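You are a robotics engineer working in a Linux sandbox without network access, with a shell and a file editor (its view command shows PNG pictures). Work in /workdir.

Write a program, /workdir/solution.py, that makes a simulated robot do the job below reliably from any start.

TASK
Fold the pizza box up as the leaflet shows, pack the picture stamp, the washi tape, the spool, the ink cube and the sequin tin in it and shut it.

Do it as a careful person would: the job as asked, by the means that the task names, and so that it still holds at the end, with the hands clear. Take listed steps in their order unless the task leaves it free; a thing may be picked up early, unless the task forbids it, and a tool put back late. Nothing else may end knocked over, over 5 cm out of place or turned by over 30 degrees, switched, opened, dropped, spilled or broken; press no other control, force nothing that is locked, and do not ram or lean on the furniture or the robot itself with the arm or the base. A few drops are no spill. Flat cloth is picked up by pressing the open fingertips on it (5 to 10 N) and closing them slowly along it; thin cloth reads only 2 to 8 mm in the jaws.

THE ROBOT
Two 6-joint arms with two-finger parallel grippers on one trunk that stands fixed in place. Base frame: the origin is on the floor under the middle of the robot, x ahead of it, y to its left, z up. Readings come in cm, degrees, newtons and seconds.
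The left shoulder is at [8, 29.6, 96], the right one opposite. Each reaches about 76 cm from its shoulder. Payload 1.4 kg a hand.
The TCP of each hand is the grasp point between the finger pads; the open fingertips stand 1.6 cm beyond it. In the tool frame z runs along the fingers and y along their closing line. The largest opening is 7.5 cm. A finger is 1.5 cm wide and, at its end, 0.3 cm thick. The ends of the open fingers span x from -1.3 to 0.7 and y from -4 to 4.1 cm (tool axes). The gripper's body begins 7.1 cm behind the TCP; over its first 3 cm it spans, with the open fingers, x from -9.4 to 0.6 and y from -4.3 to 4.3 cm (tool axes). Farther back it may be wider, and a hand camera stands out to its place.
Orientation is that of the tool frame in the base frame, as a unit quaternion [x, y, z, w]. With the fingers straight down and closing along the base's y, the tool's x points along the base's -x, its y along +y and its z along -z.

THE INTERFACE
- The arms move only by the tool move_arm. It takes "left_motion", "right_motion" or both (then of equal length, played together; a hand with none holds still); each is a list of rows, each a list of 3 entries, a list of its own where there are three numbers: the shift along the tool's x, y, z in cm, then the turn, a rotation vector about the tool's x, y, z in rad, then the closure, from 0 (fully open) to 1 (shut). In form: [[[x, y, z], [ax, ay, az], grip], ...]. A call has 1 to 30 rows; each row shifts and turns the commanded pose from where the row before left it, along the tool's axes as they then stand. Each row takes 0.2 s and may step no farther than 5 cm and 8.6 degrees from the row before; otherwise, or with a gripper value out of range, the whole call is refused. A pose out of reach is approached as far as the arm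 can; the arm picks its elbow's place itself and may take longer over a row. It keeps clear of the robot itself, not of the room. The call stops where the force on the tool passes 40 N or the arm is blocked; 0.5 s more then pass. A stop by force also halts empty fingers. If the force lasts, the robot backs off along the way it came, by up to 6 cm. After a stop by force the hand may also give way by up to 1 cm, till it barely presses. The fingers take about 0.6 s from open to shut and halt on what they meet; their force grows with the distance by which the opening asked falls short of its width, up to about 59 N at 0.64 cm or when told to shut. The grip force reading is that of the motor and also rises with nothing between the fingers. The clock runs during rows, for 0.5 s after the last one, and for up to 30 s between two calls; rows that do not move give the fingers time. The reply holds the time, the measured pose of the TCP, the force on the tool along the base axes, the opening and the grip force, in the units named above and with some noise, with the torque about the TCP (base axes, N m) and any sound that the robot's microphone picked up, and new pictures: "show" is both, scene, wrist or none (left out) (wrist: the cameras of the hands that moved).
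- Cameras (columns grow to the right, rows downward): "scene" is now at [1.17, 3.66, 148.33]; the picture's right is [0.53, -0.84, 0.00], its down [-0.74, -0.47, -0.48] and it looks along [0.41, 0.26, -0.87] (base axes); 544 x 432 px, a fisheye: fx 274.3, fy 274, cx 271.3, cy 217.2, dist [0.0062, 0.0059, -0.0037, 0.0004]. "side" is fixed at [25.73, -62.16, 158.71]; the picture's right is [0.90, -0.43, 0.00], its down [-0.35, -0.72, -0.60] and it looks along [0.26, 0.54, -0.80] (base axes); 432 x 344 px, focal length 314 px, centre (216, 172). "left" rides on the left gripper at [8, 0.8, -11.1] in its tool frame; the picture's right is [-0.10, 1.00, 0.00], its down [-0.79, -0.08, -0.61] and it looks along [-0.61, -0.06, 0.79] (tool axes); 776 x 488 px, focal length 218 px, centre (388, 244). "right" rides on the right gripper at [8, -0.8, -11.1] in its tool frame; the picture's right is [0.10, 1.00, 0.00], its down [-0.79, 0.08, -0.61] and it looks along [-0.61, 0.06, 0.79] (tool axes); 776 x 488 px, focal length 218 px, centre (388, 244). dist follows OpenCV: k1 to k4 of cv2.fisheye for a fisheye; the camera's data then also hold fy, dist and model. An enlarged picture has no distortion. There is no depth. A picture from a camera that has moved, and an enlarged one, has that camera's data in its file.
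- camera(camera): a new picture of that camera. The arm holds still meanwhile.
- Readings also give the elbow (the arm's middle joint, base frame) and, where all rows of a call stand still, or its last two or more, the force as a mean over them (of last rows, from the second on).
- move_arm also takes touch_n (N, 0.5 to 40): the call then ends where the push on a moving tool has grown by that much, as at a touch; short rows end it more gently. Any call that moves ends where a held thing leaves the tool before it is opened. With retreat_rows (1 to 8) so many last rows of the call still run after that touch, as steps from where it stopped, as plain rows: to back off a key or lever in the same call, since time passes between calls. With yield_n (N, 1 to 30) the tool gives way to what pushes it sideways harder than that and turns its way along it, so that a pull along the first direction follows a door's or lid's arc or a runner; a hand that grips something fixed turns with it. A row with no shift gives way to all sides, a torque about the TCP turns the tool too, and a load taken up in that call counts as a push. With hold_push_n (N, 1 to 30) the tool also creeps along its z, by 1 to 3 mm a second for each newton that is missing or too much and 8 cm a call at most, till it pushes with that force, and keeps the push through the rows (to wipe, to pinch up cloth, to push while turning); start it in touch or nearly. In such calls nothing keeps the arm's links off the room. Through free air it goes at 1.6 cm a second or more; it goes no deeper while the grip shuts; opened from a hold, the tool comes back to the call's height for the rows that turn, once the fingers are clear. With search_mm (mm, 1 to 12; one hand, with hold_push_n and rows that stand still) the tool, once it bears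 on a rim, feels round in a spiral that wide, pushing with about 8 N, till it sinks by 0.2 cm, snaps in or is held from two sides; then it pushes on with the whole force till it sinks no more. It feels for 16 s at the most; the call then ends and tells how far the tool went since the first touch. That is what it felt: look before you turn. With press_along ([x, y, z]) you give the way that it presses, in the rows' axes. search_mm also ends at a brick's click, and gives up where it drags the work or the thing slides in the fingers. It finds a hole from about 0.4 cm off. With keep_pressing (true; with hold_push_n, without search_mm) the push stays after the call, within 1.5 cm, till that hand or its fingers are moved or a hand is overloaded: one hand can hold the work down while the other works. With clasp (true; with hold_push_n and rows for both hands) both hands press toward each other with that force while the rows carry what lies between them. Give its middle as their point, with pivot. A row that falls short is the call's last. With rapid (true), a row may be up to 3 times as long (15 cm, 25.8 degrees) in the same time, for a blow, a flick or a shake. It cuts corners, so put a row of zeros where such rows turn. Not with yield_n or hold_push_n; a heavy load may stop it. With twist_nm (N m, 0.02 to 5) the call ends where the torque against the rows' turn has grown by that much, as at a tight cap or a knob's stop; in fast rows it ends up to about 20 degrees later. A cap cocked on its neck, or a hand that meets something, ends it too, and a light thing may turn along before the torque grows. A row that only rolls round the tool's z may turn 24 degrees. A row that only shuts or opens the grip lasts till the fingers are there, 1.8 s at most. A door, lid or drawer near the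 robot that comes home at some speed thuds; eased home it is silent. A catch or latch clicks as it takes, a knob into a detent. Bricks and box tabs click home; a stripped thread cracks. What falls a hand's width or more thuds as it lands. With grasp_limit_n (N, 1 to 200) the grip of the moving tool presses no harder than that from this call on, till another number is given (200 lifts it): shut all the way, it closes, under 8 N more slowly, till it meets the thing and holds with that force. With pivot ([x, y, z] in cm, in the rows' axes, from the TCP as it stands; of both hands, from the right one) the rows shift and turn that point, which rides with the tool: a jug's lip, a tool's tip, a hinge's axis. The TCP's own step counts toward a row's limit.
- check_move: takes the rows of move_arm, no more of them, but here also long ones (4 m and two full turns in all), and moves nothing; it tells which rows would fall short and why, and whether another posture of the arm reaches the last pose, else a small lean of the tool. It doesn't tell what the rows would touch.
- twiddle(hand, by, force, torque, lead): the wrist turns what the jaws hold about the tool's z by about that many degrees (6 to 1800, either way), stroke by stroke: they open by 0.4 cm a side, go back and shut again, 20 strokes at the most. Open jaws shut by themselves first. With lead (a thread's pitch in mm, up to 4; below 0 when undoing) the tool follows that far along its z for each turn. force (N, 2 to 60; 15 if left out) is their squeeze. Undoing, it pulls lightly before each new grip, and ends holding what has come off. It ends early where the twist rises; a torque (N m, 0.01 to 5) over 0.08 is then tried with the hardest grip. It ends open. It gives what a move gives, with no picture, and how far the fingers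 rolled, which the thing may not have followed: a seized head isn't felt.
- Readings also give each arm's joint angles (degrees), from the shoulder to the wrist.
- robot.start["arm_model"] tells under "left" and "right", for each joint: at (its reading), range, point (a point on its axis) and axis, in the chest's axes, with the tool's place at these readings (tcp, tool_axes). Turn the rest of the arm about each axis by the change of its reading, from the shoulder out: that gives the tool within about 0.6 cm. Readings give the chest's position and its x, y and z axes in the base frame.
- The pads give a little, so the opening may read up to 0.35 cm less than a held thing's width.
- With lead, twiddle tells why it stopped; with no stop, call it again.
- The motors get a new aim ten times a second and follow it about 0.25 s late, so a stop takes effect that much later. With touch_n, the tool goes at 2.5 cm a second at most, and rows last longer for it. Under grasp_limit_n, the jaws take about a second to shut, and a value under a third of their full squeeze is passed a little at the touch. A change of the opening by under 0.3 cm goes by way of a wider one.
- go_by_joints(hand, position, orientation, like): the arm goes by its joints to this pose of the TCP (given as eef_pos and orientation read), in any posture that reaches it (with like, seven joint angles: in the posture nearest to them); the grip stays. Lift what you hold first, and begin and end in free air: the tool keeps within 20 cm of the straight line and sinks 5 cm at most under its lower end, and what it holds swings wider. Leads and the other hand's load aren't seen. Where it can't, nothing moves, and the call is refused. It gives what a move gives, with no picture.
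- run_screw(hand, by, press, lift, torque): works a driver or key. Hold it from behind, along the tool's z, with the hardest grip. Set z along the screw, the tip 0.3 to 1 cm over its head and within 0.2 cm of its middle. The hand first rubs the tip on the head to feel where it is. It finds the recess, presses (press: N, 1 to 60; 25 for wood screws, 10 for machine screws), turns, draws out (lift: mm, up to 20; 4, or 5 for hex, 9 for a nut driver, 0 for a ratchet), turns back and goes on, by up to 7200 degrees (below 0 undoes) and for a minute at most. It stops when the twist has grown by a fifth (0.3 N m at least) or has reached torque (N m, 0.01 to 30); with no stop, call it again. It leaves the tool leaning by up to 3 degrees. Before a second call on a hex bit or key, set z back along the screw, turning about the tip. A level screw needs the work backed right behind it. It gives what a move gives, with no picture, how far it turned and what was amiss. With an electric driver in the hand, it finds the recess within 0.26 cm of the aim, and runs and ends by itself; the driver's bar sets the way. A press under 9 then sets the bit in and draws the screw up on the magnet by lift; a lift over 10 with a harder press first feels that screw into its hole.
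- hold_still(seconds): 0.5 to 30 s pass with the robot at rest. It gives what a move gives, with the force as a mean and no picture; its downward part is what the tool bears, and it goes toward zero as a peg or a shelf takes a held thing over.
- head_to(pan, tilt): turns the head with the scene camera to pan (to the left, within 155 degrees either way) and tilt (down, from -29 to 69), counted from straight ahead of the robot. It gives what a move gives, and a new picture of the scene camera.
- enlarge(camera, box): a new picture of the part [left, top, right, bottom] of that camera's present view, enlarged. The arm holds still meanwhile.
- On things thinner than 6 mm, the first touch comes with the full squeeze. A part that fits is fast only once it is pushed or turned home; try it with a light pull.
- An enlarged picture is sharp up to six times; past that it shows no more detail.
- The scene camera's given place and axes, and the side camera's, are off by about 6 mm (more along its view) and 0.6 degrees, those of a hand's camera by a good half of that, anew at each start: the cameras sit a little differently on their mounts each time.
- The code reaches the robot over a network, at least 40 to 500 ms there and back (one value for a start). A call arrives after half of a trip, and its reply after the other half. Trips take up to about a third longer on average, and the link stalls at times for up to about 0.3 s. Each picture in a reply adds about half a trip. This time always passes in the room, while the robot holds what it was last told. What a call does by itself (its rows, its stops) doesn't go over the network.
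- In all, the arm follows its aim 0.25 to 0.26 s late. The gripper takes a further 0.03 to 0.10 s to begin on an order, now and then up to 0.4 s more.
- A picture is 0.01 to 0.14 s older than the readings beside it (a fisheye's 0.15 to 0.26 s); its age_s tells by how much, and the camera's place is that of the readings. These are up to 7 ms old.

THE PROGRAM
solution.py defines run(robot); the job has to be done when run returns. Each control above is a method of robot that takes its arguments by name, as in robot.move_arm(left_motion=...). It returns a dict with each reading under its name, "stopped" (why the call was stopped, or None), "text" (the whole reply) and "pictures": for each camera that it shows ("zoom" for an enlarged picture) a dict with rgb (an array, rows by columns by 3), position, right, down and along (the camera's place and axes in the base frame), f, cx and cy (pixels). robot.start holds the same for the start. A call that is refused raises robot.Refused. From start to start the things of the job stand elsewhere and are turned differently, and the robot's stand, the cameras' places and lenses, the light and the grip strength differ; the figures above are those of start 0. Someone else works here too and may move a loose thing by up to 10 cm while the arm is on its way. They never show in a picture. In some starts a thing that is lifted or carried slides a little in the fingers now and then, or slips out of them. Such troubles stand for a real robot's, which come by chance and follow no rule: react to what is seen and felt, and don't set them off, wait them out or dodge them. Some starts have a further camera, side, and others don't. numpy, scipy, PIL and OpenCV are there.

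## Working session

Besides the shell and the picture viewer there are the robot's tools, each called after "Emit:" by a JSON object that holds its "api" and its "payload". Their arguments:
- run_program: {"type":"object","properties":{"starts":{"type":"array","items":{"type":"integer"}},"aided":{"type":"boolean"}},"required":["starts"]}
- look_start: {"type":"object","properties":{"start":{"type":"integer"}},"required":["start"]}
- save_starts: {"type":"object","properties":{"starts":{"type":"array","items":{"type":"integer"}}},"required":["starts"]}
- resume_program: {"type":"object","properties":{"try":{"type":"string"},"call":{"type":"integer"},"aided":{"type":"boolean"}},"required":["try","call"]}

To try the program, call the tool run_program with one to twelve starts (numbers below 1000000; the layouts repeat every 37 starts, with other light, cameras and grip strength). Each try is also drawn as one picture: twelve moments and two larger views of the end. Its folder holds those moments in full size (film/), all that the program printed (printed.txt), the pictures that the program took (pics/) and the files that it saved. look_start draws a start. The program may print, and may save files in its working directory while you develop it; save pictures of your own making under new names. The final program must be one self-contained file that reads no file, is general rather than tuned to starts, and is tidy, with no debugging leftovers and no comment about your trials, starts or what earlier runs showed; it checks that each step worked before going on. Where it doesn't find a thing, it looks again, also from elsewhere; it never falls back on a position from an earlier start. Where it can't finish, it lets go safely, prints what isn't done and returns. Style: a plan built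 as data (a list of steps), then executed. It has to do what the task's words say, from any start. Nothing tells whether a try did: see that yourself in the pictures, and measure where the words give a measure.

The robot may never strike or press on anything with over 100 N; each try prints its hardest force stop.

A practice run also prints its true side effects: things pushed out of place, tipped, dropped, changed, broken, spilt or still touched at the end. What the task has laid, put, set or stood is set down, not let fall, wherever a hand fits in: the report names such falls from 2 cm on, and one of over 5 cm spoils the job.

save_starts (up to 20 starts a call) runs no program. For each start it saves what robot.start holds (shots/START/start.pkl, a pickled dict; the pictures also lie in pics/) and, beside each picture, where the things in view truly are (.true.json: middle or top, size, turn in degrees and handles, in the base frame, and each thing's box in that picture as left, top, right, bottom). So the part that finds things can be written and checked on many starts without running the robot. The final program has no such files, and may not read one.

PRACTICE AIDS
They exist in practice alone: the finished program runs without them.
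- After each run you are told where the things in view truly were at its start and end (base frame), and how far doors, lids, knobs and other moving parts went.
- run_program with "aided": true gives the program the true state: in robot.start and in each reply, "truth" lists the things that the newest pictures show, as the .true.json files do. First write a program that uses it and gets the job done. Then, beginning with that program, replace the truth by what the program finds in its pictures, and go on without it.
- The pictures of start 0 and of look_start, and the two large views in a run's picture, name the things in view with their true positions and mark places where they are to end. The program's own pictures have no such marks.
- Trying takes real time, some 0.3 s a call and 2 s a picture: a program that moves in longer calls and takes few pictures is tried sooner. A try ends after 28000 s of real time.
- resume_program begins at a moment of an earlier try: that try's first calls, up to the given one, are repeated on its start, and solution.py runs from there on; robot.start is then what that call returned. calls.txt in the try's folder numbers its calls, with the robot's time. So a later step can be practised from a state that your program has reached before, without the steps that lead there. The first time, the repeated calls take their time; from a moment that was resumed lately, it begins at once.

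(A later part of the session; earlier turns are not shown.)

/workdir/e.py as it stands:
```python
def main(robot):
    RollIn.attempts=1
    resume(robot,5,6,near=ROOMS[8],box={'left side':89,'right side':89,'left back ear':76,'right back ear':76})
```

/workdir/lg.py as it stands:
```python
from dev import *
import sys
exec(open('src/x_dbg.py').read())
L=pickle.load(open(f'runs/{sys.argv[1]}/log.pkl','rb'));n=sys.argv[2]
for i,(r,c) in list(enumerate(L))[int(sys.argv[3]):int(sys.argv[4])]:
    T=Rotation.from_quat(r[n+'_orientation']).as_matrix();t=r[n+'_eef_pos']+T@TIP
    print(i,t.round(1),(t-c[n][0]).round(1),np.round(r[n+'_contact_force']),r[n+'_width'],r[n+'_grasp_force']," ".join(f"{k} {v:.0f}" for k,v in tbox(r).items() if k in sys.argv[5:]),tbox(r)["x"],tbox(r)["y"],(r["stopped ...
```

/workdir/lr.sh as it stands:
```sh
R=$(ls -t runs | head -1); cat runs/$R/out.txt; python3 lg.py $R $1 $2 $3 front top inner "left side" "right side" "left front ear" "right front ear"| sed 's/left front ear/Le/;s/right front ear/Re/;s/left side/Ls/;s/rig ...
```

```bash
cd /workdir; sh lr.sh left 4 70 | sed 's/Rs 0 //;s/Ls 0 //'
```

```text
 L0 c3/1 t483 r m0.7 x 38.1 y -9.6 yaw 159 front 47 top 3 inner 10 Rside 89 Rfear 80 Rbear 76 Lside 89 Lfear 80 Lbear 76
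 L2 c25/21 t540 l m0.9 front 51 top 56 inner 39 Rfear 87 Lfear 86
TROUBLE the inner wall did not come right in 1 attempts
4 [42. 0.4 81.8] [0.1 0.2 0.2] [1. 2. 0.] 5.17 0.0 front 90 top 6 inner 12 Re 90 Le 90 38.1 -9.6 
5 [41.5 -1.5 78.6] [-0.2 -1.2 1.1] [-0. 1. 8.] 5.22 1.4 front 91 top 51 inner 32 Re 98 Le 98 38.1 -9.6 
6 [41.1 -2.2 77.9] [-0.1 -0.6 0.7] [ 4. -3. 5.] 2.6 1.5 front 90 top 84 inner 46 Re 92 Le 92 38.1 -9.6 
7 [41.1 -2.4 75.7] [ 0.1 -0.3 0.3] [-3. 3. 2.] 3.44 0.6 front 88 top 96 inner 52 Rs 90 Re 90 Le 90 38.1 -9.6 
8 [41.1 -2.5 75.8] [ 0.1 -0.4 0.3] [-1. 0. 2.] 3.41 1.2 front 88 top 96 inner 50 Rs 90 Re 90 Le 90 38.1 -9.6 
9 [41.3 -1.9 75.4] [-0. -0.7 0.3] [ 2. -4. 2.] 2.3 12.7 front 89 top 96 inner 64 Rs 90 Re 90 Le 90 38.1 -9.6 
10 [41.3 -1.9 75.4] [-0. -0.6 0.3] [-3. 2. 4.] 2.27 3.5 front 89 top 93 inner 68 Rs 90 Re 90 Le 90 38.1 -9.6 
11 [41.3 -1.9 75.4] [-0. -0.6 0.6] [ 0. -0. 6.] 2.27 3.5 front 89 top 93 inner 68 Rs 90 Re 90 Le 90 38.1 -9.6 
12 [41.3 -1.9 75.4] [-0. -0.7 0.6] [ 1. -2. 6.] 2.27 4.0 front 89 top 93 inner 68 Rs 90 Re 90 Le 90 38.1 -9.6 
13 [41.3 -1.9 75.4] [-0. -0.7 0.6] [-0. -0. 6.] 2.27 3.5 front 89 top 93 inner 68 Rs 90 Re 90 Le 90 38.1 -9.6 
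14 [41.3 -1.6 81.8] [-0. -0.3 0.2] [ 3. -3. -1.] 0.0 37.8 front 51 top 56 inner 39 Re 87 Le 86 38.1 -9.6 
15 [41.2 -1.6 80.1] [-0.1 -0.2 0.4] [0. 0. 2.] 0.0 38.3 front 50 top 67 inner 46 Re 87 Le 86 38.1 -9.6 
16 [41.1 -1.5 79.4] [ 0.6 -0.8 0.9] [-2. 0. 11.] 0.0 37.2 front 50 top 70 inner 50 Re 88 Le 88 38.1 -9.6 
17 [40.9 -1.6 79.2] [ 1. -1.3 1.6] [-1. 1. 20.] 0.0 37.8 front 50 top 69 inner 51 Re 88 Le 88 38.1 -9.6 
18 [40.8 -1.3 79. ] [ 1.3 -1.5 2.1] [ 1. -2. 27.] 0.0 38.2 front 50 top 66 inner 54 Re 88 Le 88 38.1 -9.6 
19 [41.2 -1.5 83.8] [-0.1 -0.1 0.1] [-7. 5. -2.] 0.0 38.1 front 51 top 56 inner 39 Re 87 Le 86 38.1 -9.6 
20 [41.6 -1. 88.3] [ 0.2 -0.1 0.1] [-3. 3. -1.] 7.51 0.1 front 51 top 56 inner 39 Re 87 Le 86 38.1 -9.6 
```

```bash
cd /workdir && wc -l src/*.py e0.py e.py && cat src/a_geom.py src/b_model.py
```

```text
   80 src/a_geom.py
  117 src/b_model.py
   97 src/c_fit.py
  213 src/d_arm.py
  214 src/e_reach.py
  296 src/f_fold.py
  159 src/w_main.py
   29 src/x_dbg.py
   66 e0.py
    3 e.py
 1274 total
import re
from collections import namedtuple
from itertools import product

import cv2
import numpy as np
from scipy.spatial.transform import Rotation

# Geometry. Lengths are in cm, angles in degrees.

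X, Y, Z = np.eye(3)
DOWN = np.diag([-1.0, 1.0, -1.0])
TABLE = 74.0
CARD = 0.28
BOARD = np.array([15.0, 27.0])
BOARD_TOP = TABLE + 0.8


def vec(*numbers):
    return np.array(numbers, float)


def sin(angle):
    return np.sin(np.radians(angle))


def cos(angle):
    return np.cos(np.radians(angle))


def wrap(angle):
    return (angle + 180) % 360 - 180


def heading(v):
    return float(np.degrees(np.arctan2(v[1], v[0])))


def toward(angle):
    return vec(cos(angle), sin(angle), 0)


def unit(v):
    return v / (np.linalg.norm(v, axis=-1, keepdims=True) + 1e-12)


def spin(turn):
    """Rotation matrix of a rotation vector given in degrees."""
    return cv2.Rodrigues(np.radians(np.asarray(turn, float)))[0]


def unspin(matrix):
    return np.degrees(Rotation.from_matrix(matrix).as_rotvec())


def project(pic, points):
    d = np.asarray(points, float) - pic["position"]
    x, y, z = d @ pic["right"], d @ pic["down"], d @ pic["along"]
    if pic.get("model") == "fisheye":
        r = np.hypot(x, y) + 1e-9
        t = np.arctan2(r, z)
        s = t * (1 + sum(k * t ** (2 * i + 2) for i, k in enumerate(pic["dist"]))) / r
        return np.stack([pic["cx"] + pic["f"] * x * s, pic["cy"] + pic["fy"] * y * s], -1)
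    z = np.maximum(z, 1e-3)
    return np.stack([pic["cx"] + pic["f"] * x / z, pic["cy"] + pic["f"] * y / z], -1)


def sample(image, uv):
    uv = np.clip(uv, -1e4, 1e4).astype(np.float32)
    return cv2.remap(image, uv[..., 0], uv[..., 1], cv2.INTER_LINEAR)


def shifted(pic, about, error):
    """The picture with its camera shifted by error[:3] and turned about a point by error[3:]."""
    turn = spin(error[3:])
    out = dict(pic, position=about + error[:3] + turn @ (pic["position"] - about))
    out.update({axis: turn @ pic[axis] for axis in ("right", "down", "along")})
    return out


# The box. In its own frame the origin is under the middle of the floor and y points to the lid.


def mirrored(half):
    return half + [(-x, y) for x, y in reversed(half)]


def cut_blank():
    """Each panel as name: (parent, a point of its crease, direction away from it, outline)."""
    panels = {
        "floor": (None, (0, 0), (0, 1), mirrored([(8.15, -8.65), (8.15, 8.67)])),
        "front": ("floor", (0, -8.65), (0, -1), mirrored([(8.22, -13.78), (8.22, -8.65)])),
        "top": ("front", (0, -13.78), (0, -1), mirrored([(7.85, -14.44), (7.85, -13.78)])),
        "inner": ("top", (0, -14.44), (0, -1), mirrored([(7.55, -19.35), (7.85, -14.44)])),
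        "back": ("floor", (0, 8.67), (0, 1), mirrored([(8.17, 8.67), (8.17, 13.78)])),
        "lid": ("back", (0, 13.78), (0, 1), mirrored([(7.69, 13.78), (7.69, 30.07)])),
        "flap": ("lid", (0, 30.07), (0, 1), mirrored([(7.15, 30.07), (6.0, 34.25)])),
    }
    right = {
        "side": ("floor", (8.15, 0), (1, 0), [(8.15, -8.31), (13.28, -8.31), (13.28, 8.31), (8.15, 8.31)]),
        "front ear": ("side", (10.8, -8.31), (0, -1),
                      [(8.55, -14.25), (12.12, -14.25), (13.08, -12.4), (13.08, -8.31), (8.55, -8.31)]),
        "back ear": ("side", (10.8, 8.31), (0, 1),
                     [(8.55, 8.31), (13.08, 8.31), (13.08, 12.25), (12.12, 14.15), (8.55, 14.15)]),
        "wing": ("lid", (7.69, 23.4), (1, 0),
                 [(7.69, 14.45), (8.5, 14.65), (9.5, 15.35), (10.6, 16.6), (11.97, 19.1), (11.97, 27.75),
                  (7.69, 29.3)]),
    }
    for prefix, s in (("right ", 1), ("left ", -1)):
        for name, (parent, at, out, outline) in right.items():
            panels[prefix + name] = (prefix + parent if parent in right else parent, (s * at[0], at[1]),
                                     (s * out[0], out[1]), [(s * x, y) for x, y in outline[::s]])
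    return {name: (parent, vec(*at, CARD / 2), vec(*out, 0), np.array(outline))
            for name, (parent, at, out, outline) in panels.items()}


PANELS = cut_blank()
NAMES = list(PANELS)
CREASES = NAMES[1:]


def inside(outline, xy, margin=0.0):
    along = unit(np.roll(outline, -1, 0) - outline)
    outward = np.c_[along[:, 1], -along[:, 0]]
    return (xy @ outward.T - (outline * outward).sum(1) < margin).all(-1)


def edge_marks():
    """Points along all edges: place, outward direction, panel, and the panel beyond it or -1."""
    marks = []
    for i, name in enumerate(NAMES):
        outline = PANELS[name][3]
        edges = list(zip(outline, np.roll(outline, -1, 0)))
        if name == "floor":
            for x in (-6.35, 2.7):
                slot = np.array([(x, -8.28), (x, -7.78), (x + 3.65, -7.78), (x + 3.65, -8.28)])
                edges += list(zip(slot, np.roll(slot, -1, 0)))
        for a, b in edges:
            count = max(1, int(np.linalg.norm(b - a) / 0.6))
            out = unit(vec(b[1] - a[1], a[0] - b[0]))
            for t in (np.arange(count) + 0.5) / count:
                p = a + t * (b - a)
                beyond = [j for j, n in enumerate(NAMES) if j != i and inside(PANELS[n][3], p + 0.1 * out)]
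                marks.append((vec(*p, CARD / 2), vec(*out, 0), i, beyond[0] if beyond else -1))
    return [np.array(column) for column in zip(*marks)]


MARK_AT, MARK_OUT, MARK_PANEL, MARK_BEYOND = edge_marks()


class Box(dict):
    """The box's place (x, y, yaw) and the angle of each crease."""

    def but(self, changes):
        return Box({**self, **changes})

    def frames(self):
        """For each panel, the turn and shift that take its points from the flat blank to the room."""
        frames = {"floor": (spin(Z * self["yaw"]), vec(self["x"], self["y"], TABLE))}
        for name in CREASES:
            parent, at, out, _ = PANELS[name]
            turn, shift = frames[parent]
            fold = spin(vec(out[1], -out[0], 0) * self[name])
            frames[name] = (turn @ fold, shift + turn @ (at - fold @ at))
        return frames

    def point(self, x, y, z=0.0, panel="floor"):
        turn, shift = self.frames()[panel]
        return turn @ vec(x, y, z) + shift

    def way(self, x, y, z=0.0, panel="floor"):
        return self.frames()[panel][0] @ vec(x, y, z)

    def local(self, point):
        turn, shift = self.frames()["floor"]
        return (point - shift) @ turn

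    def carry(self, flat, panels):
        turns, shifts = (np.array(column)[panels] for column in zip(*self.frames().values()))
        return np.einsum("nij,nj->ni", turns, flat) + shifts

    def crossings(self, eye, points, margin=0.0):
        """How far beyond each point the ray from the eye meets each panel; nan where it misses."""
        rays = points - eye
        found = []
        for name, (turn, shift) in self.frames().items():
            e, d = (eye - shift) @ turn, rays @ turn
            t = (CARD / 2 - e[2]) / (d[:, 2] + 1e-12)
            hit = inside(PANELS[name][3], e[:2] + t[:, None] * d[:, :2], margin) & (t > 0)
            found.append(np.where(hit, (t - 1) * np.linalg.norm(rays, axis=1), np.nan))
        return np.array(found).T


def flat_box(x, y, yaw):
    return Box(x=x, y=y, yaw=yaw, **{name: 0.0 for name in CREASES})
```

```bash
cd /workdir && cat src/c_fit.py src/d_arm.py
```

```text
# Fitting the box's edges to pictures.


def visible_edges(box, pic, image):
    """Edge marks in view: flat place, panel, outward normal in the picture, and whether card lies behind."""
    eye = pic["position"]
    middle = box.carry(MARK_AT, MARK_PANEL)
    facing = ((box.carry(MARK_AT + Z, MARK_PANEL) - middle) * unit(eye - middle)).sum(1)
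    flat = MARK_AT + np.sign(facing)[:, None] * Z * CARD / 2
    points = box.carry(flat, MARK_PANEL)
    uv = project(pic, points)
    along = project(pic, box.carry(flat + 0.1 * np.cross(Z, MARK_OUT), MARK_PANEL)) - uv
    normal = unit(np.c_[along[:, 1], -along[:, 0]])
    normal *= np.sign(((project(pic, box.carry(flat + 0.1 * MARK_OUT, MARK_PANEL)) - uv) * normal).sum(1))[:, None]
    index = np.arange(len(NAMES))
    own = index == MARK_PANEL[:, None]
    hidden = ((box.crossings(eye, points, 0.1) < -0.5) & ~own).any(1)
    beside = points + 0.15 * (normal[:, :1] * pic["right"] + normal[:, 1:] * pic["down"])
    on_card = (~np.isnan(box.crossings(eye, beside)) & ~own).any(1)
    bend = np.abs([0.0] + [box[name] for name in CREASES])[np.maximum(MARK_PANEL, MARK_BEYOND)]
    height, width = pic["rgb"].shape[:2]
    keep = (~hidden & ((MARK_BEYOND < 0) | (bend > 35)) & (np.linalg.norm(along, axis=1) > 0.15)
            & (uv > 6).all(1) & (uv < (width - 7, height - 7)).all(1) & (sample(image, uv[None])[0, :, 2] > 0.5))
    return flat[keep], MARK_PANEL[keep], normal[keep], on_card[keep]


def find_edges(image, uv, normal, on_card, reach):
    """Along each normal, the offset of the likeliest edge within reach, and how clear it is (0 to 1)."""
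    span = int(reach.max()) + 3
    steps = np.arange(-span, span + 1.0)
    strip = sample(image, uv[:, None] + steps[:, None] * normal[:, None])
    brown, light = strip[..., 0], strip[..., 1]
    drop = brown[:, :-2] - brown[:, 2:]
    shade = np.abs(light[:, :-2] - light[:, 2:])
    before = np.pad(brown, ((0, 0), (2, 0)), "edge")[:, :-4]
    score = np.where(on_card[:, None], np.minimum(2.5 * shade, 0.3 + 0.3 * shade), drop) * (before > 0.3)
    score *= strip[:, 1:-1, 2] * np.clip(1 - (steps[1:-1] / (reach[:, None] + 1)) ** 2, 0, 1) ** 0.5
    best = score[:, 1:-1].argmax(1) + 1
    low, mid, high = (score[np.arange(len(uv)), best + k] for k in (-1, 0, 1))
    offset = steps[best + 1] + np.clip(0.5 * (high - low) / (2 * mid - low - high + 1e-6), -0.5, 0.5)
    return offset, np.clip((mid - 0.06) / 0.15, 0, 1)


def edge_image(pic, box):
    """Brownness and lightness, each 1 on the card, and a mask that is 0 on the robot's dark parts."""
    rgb = cv2.GaussianBlur(pic["rgb"].astype(np.float32), (0, 0), 0.8)
    image = np.dstack([rgb[..., 0] - rgb[..., 2], rgb.mean(2)])
    seen = sample(image, project(pic, box.carry(MARK_AT - 2 * MARK_OUT, MARK_PANEL))[None])[0]
    seen = seen[seen[:, 0] > 0.25 * seen[:, 1] + 5]
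    image /= np.percentile(seen, 65, axis=0) if len(seen) > 10 else (70, 150)
    dark = ((image[..., 0] < 0.22) & (image[..., 1] < 0.45)).astype(np.uint8)
    dark = cv2.dilate(cv2.erode(dark, np.ones((9, 9))), np.ones((17, 17)))
    return np.dstack([image, 1 - dark])


def fit(box, pic, about, error, doubt, loose, rounds=9):
    """Fits the camera's error (with the given doubt) and the loose values (name: doubt) of the box.

    Returns the box, the error, the share of each panel's edges that matched, and the doubt left.
    """
    image = edge_image(pic, box)
    names = list(loose)
    start = np.r_[error, [box[name] for name in names]]
    sigma = np.maximum(np.r_[doubt, list(loose.values())], 1e-4)
    values = start.copy()

    def state(v):
        return box.but(dict(zip(names, v[6:]))), shifted(pic, about, v[:6])

    match, left = {}, sigma
    for k in range(rounds):
        flat, panel, normal, on_card = visible_edges(*state(values), image)
        if len(flat) < 12:
            break

        def pixels(v):
            guess, camera = state(v)
            return project(camera, guess.carry(flat, panel))

        uv = pixels(values)
        slope = np.array([((pixels(values + 0.01 * e) - uv) * normal).sum(1) / 0.01 for e in np.eye(len(values))]).T
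        reach = np.clip(2.2 * np.linalg.norm(slope * sigma, axis=1), 0, 45) * 0.66 ** k + 2.5
        offset, clear = find_edges(image, uv, normal, on_card, reach)
        clear = clear * np.where(on_card, 0.5, 1.0)
        step = np.zeros(len(values))
        for tight in (1.0, 0.6, 0.4, 0.3, 0.2, 0.15):
            weight = clear / (1 + ((offset - slope @ step) / (0.8 + tight * reach)) ** 2) ** 2 / 4
            normal_matrix = slope.T @ (slope * weight[:, None]) + np.diag(sigma ** -2)
            step = np.linalg.solve(normal_matrix, slope.T @ (weight * offset) - (values - start) / sigma ** 2)
        values += step
        good = (np.abs(offset - slope @ step) < 2) & (clear > 0.1)
        match = {NAMES[i]: good[panel == i].mean() for i in set(panel)}
        match["all"] = good.mean()
        left = np.sqrt(np.diag(np.linalg.inv(normal_matrix)))
    return state(values)[0], values[:6], match, dict(zip(names, left[6:]))


# The arms. A pose is that of the point midway between the fingertips.

TIP = vec(0, 0, 1.6)
CAMERA = vec(8.5, 0, -13)
WIDEST = 7.5
JOINTS = [0, 1, 3, 4, 5, 6]
STIFFNESS = vec(250, 280, 300, 20, 17, 12)  # N m per radian


class Trouble(Exception):
    """A step could not be done."""


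def hand_turn(yaw, lean=0.0, lean_to=0.0):
    """Fingers down and the hand's back facing yaw, then leant so that the tips lead toward lean_to."""
    return spin(np.cross(toward(lean_to), Z) * lean) @ spin(Z * yaw) @ DOWN


class Arm:
    """One arm: its kinematics, its last command, and how far it truly lies from its readings."""

    def __init__(self, name, start):
        model = start["arm_model"][name]
        self.name = name
        self.zero, self.range, self.axes = (np.array(model[k])[JOINTS] for k in ("at", "range", "axis"))
        self.pivots = np.array(model["point"])[JOINTS] + start["chest position"]
        self.zero_turn = Rotation.from_matrix(np.array(model["tool_axes"]).T).as_matrix()
        self.zero_tip = np.array(model["tcp"]) + start["chest position"] + self.zero_turn @ TIP
        wrist = self.pivots[5] + self.axes[5] * ((self.pivots[4] - self.pivots[5]) @ self.axes[5])
        self.wrist = (wrist - self.zero_tip) @ self.zero_turn
        self.links = np.diff(np.vstack([self.pivots[:4], wrist]) @ (toward(self.bearing(wrist)) + 1j * Z))
        self.zero_posture = self.posture(self.zero_tip, self.zero_turn)
        self.signs = np.sign(wrap(self.posture(*self.forward(self.zero + 1)[:2]) - self.zero_posture))
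        self.error = np.zeros(6)
        self.mount = np.zeros(3)
        self.read(start)
        self.command = (self.tip, self.turn, self.width)

    def read(self, reply):
        self.turn = Rotation.from_quat(reply[self.name + "_orientation"]).as_matrix()
        self.tip = reply[self.name + "_eef_pos"] + self.turn @ TIP
        self.width = reply[self.name + "_width"]
        self.squeeze = reply[self.name + "_grasp_force"]
        self.force = np.array(reply[self.name + "_contact_force"])
        self.joints = np.array(reply[self.name + "_joint angles"])[JOINTS]

    def true(self, tip, turn):
        return tip + self.error[:3], spin(self.error[3:]) @ turn

    def as_read(self, tip, turn):
        return tip - self.error[:3], spin(-self.error[3:]) @ turn

    def bearing(self, point):
        return heading(point - self.pivots[0])

    def forward(self, joints):
        turn, shift, pivots, axes = np.eye(3), np.zeros(3), [], []
        for pivot, axis, change in zip(self.pivots, self.axes, joints - self.zero):
            pivots.append(turn @ pivot + shift)
            axes.append(turn @ axis)
            step = spin(axes[-1] * change)
            turn, shift = step @ turn, step @ (shift - pivots[-1]) + pivots[-1]
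        return turn @ self.zero_tip + shift, turn @ self.zero_turn, np.array(pivots), np.array(axes)

    def posture(self, tip, turn):
        """The six angles that the links make at given poses; nan where these are out of reach."""
        wrist = tip + turn @ self.wrist - self.pivots[0]
        out = unit(wrist * (1, 1, 0))
        across, fingers = np.cross(Z, out), turn[..., 2]
        hand = np.angle((fingers * out).sum(-1) + 1j * fingers[..., 2])
        shoulder, upper, fore, last = self.links
        span = (wrist * out).sum(-1) + 1j * wrist[..., 2] - shoulder - abs(last) * np.exp(1j * hand)
        bend = (abs(span) ** 2 - abs(upper) ** 2 - abs(fore) ** 2) / (2 * abs(upper * fore))
        elbow = -np.arccos(np.where(abs(bend) < 1, bend, np.nan))
        rise = np.angle(span / (abs(upper) + abs(fore) * np.exp(1j * np.nan_to_num(elbow))))
        axle = np.cross(fingers, across)
        roll = np.arctan2((axle * turn[..., 1]).sum(-1), (axle * turn[..., 0]).sum(-1))
        return np.degrees(np.stack([np.arctan2(out[..., 1], out[..., 0]), rise, elbow, hand - rise - elbow,
                                    np.arcsin((fingers * across).sum(-1).clip(-1, 1)), roll], -1))

    def solve(self, tip, turn):
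        """Joint angles for poses, and their least distance from a limit (below 0: out of reach)."""
        middle = self.range.mean(1)
        joints = middle + wrap(self.zero + self.signs * (self.posture(tip, turn) - self.zero_posture) - middle)
        margin = (self.range[:, 1] - middle - abs(joints - middle) - (0, 0, 15, 0, 0, 0)).min(-1)
        from_trunk = np.minimum((tip + turn @ self.wrist)[..., 0] - 23, (tip + turn @ CAMERA)[..., 0] - 16)
        return joints, np.nan_to_num(np.minimum(margin, 8 * from_trunk), nan=-60.0)

    def raised(self, pose, height):
        """The pose lifted to at least this height, leant outward as far as the wrist needs for that."""
        tip = pose[0] + Z * max(0, height - pose[0][2])
        turns = [spin(np.cross(toward(self.bearing(tip)), Z) * lean) @ pose[1] for lean in range(0, 50, 7)]
        return tip, next((turn for turn in turns if self.solve(*self.as_read(tip, turn))[1] > 1), pose[1]), pose[2]

    def pressing(self, pose, force, point=None):
        """The pose to command so that the soft arm rests at the given one, pushing at a point."""
        tip, turn, width = pose
        joints, margin = self.solve(tip, turn)
        _, _, pivots, axes = self.forward(joints if margin > -20 else self.joints)
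        give = np.cross(axes, (tip if point is None else point) - pivots) @ force / 100 / STIFFNESS
        return tip + give @ np.cross(axes, tip - pivots), spin(np.degrees(give @ axes)) @ turn, width

    def view(self, pic):
        return dict(pic, position=pic["position"] + self.turn @ self.mount)


def ray(pic, u, v):
    return unit(pic["along"] + (pic["right"] * (u - pic["cx"]) + pic["down"] * (v - pic["cy"])) / pic["f"])


def find_mount(arm, pic):
    """How far the hand's camera sits from its given place, from where the open fingertips show."""
    grey = cv2.GaussianBlur(pic["rgb"].max(2), (0, 0), 1.2)
    scale = pic["f"] / 14.6
    corners = [arm.tip + arm.turn @ vec(0.55, y, -0.05) for y in (-3.92, 3.92)]
    rays = []
    for corner in corners:
        u, v = project(pic, corner)
        left, top = max(0, int(u - 1.2 * scale)), max(0, int(v - 1.2 * scale))
        patch = grey[top:int(v + 1.6 * scale), left:int(u + 1.2 * scale)]
        dark = patch < (np.percentile(patch, 3) + np.percentile(patch, 65)) / 2
        _, labels, stats, _ = cv2.connectedComponentsWithStats(
            cv2.morphologyEx(dark.astype(np.uint8), cv2.MORPH_OPEN, np.ones((5, 5))))
        if len(stats) < 2:
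            return None
        rows, columns = np.nonzero(labels == 1 + stats[1:, 4].argmax())
        rays.append(ray(pic, left + columns[rows < rows.min() + 0.08 * scale].mean(), top + rows.min() - 1))
    depths = np.linalg.lstsq(np.c_[-rays[0], rays[1]], corners[1] - corners[0], rcond=None)[0]
    eyes = [corner - depth * r for corner, depth, r in zip(corners, depths, rays)]
    mount = arm.turn.T @ (np.mean(eyes, 0) - pic["position"])
    return mount if np.linalg.norm(eyes[0] - eyes[1]) < 0.2 and np.linalg.norm(mount) < 1.5 else None


class Body:
    """The robot's moves, in true poses."""

    def __init__(self, robot):
        self.robot = robot
        self.left, self.right = self.arms = [Arm(name, robot.start) for name in ("left", "right")]
        self.reply = robot.start
        self.carrying = False

    def note(self, reply):
        self.reply = reply
        for arm in self.arms:
            arm.read(reply)

    def move_both(self, paths, pace=3.0, swing=8.0, **options):
        """Moves arms through their lists of (tip, turn, opening), pace cm and swing degrees to a row."""
        rows, passed = {arm: [] for arm in paths}, {arm: [] for arm in paths}
        for poses in zip(*paths.values()):
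            goals = {arm: (*arm.as_read(tip, turn), width) for arm, (tip, turn, width) in zip(paths, poses)}
            legs = {arm: (goal[0] - arm.command[0], unspin(arm.command[1].T @ goal[1])) for arm, goal in goals.items()}
            count = int(max(max(np.linalg.norm(s) / pace, np.linalg.norm(t) / swing) for s, t in legs.values())) + 1
            for arm, (shift, turning) in legs.items():
                tip, turn, width = arm.command
                step = spin(turning / count)
                for opening in np.linspace(width, goals[arm][2], count + 1)[1:]:
                    rows[arm].append([(turn.T @ shift / count + TIP - step @ TIP).tolist(),
                                      np.radians(turning / count).tolist(),
                                      float(np.clip(1 - opening / WIDEST, 0, 1))])
                    tip, turn = tip + shift / count, turn @ step
                    passed[arm].append((*arm.true(tip, turn), opening))
                arm.command = goals[arm]
        for first in range(0, max(map(len, rows.values())), 30):
            self.note(self.robot.move_arm(
                **{arm.name + "_motion": rows[arm][first:first + 30] for arm in rows}, **options))
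            if self.reply["stopped"] or "out of reach" in self.reply["text"]:
                for arm in rows:
                    arm.command = (arm.tip, arm.turn, arm.command[2])
                slipped = re.search(r"row (\d+).*held thing", self.reply["stopped"] or "")
                if slipped and not self.carrying:
                    rest = {arm: poses[min(first + int(slipped[1]), len(poses) - 1):] for arm, poses in passed.items()}
                    for arm in rows:
                        arm.command = (arm.tip, arm.turn, rest[arm][0][2])
                    return self.move_both(rest, **options)
                return False
        return True

    def move(self, arm, *poses, **options):
        return self.move_both({arm: poses}, **options)

    def wait(self, seconds):
        self.note(self.robot.hold_still(seconds=seconds))

    def nudge(self, arm, pose):
        """A slow step that allows for how far the arm trails; tells whether it got near."""
        trail = Z * np.clip(arm.tip - arm.command[0], -0.6, 0.6)
        moved = self.move(arm, (pose[0] - 0.8 * trail, *pose[1:]), pace=0.4)
        return moved and np.linalg.norm(arm.tip - arm.command[0]) < 1.8

    def bear_down(self, arm, poses, force):
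        """Presses at one pose after the other, until the push is felt."""
        for pose in poses:
            if not self.move(arm, arm.pressing(pose, force), pace=0.4) or arm.force[2] > -0.9 * force[2]:
                break

    def travel(self, arm, pose, height=TABLE + 9):
        """Goes up to a safe height, over by the joints' own way, and down to the pose."""
        here = (*arm.true(*arm.command[:2]), arm.command[2])
        rise, drop = arm.raised(here, height), arm.raised(pose, height)
        (first, ok), (last, _) = (arm.solve(*arm.as_read(*end[:2])) for end in (rise, drop))
        first = first if ok > -5 else arm.joints
        way = []
        for share in np.linspace(0, 1, int(np.nan_to_num(np.abs(last - first).max()) / 24) + 2)[1:-1]:
            way.append(arm.raised((*arm.true(*arm.forward(first + share * (last - first))[:2]), pose[2]), height))
        arrived = self.move(arm, rise, *way, drop, pose, pace=4.5)
        if np.linalg.norm(arm.tip - arm.command[0]) > 0.6 or np.linalg.norm(unspin(arm.turn.T @ arm.command[1])) > 2:
            arm.command = (arm.tip, arm.turn, arm.command[2])
            arrived = self.move(arm, pose)
        return arrived
```

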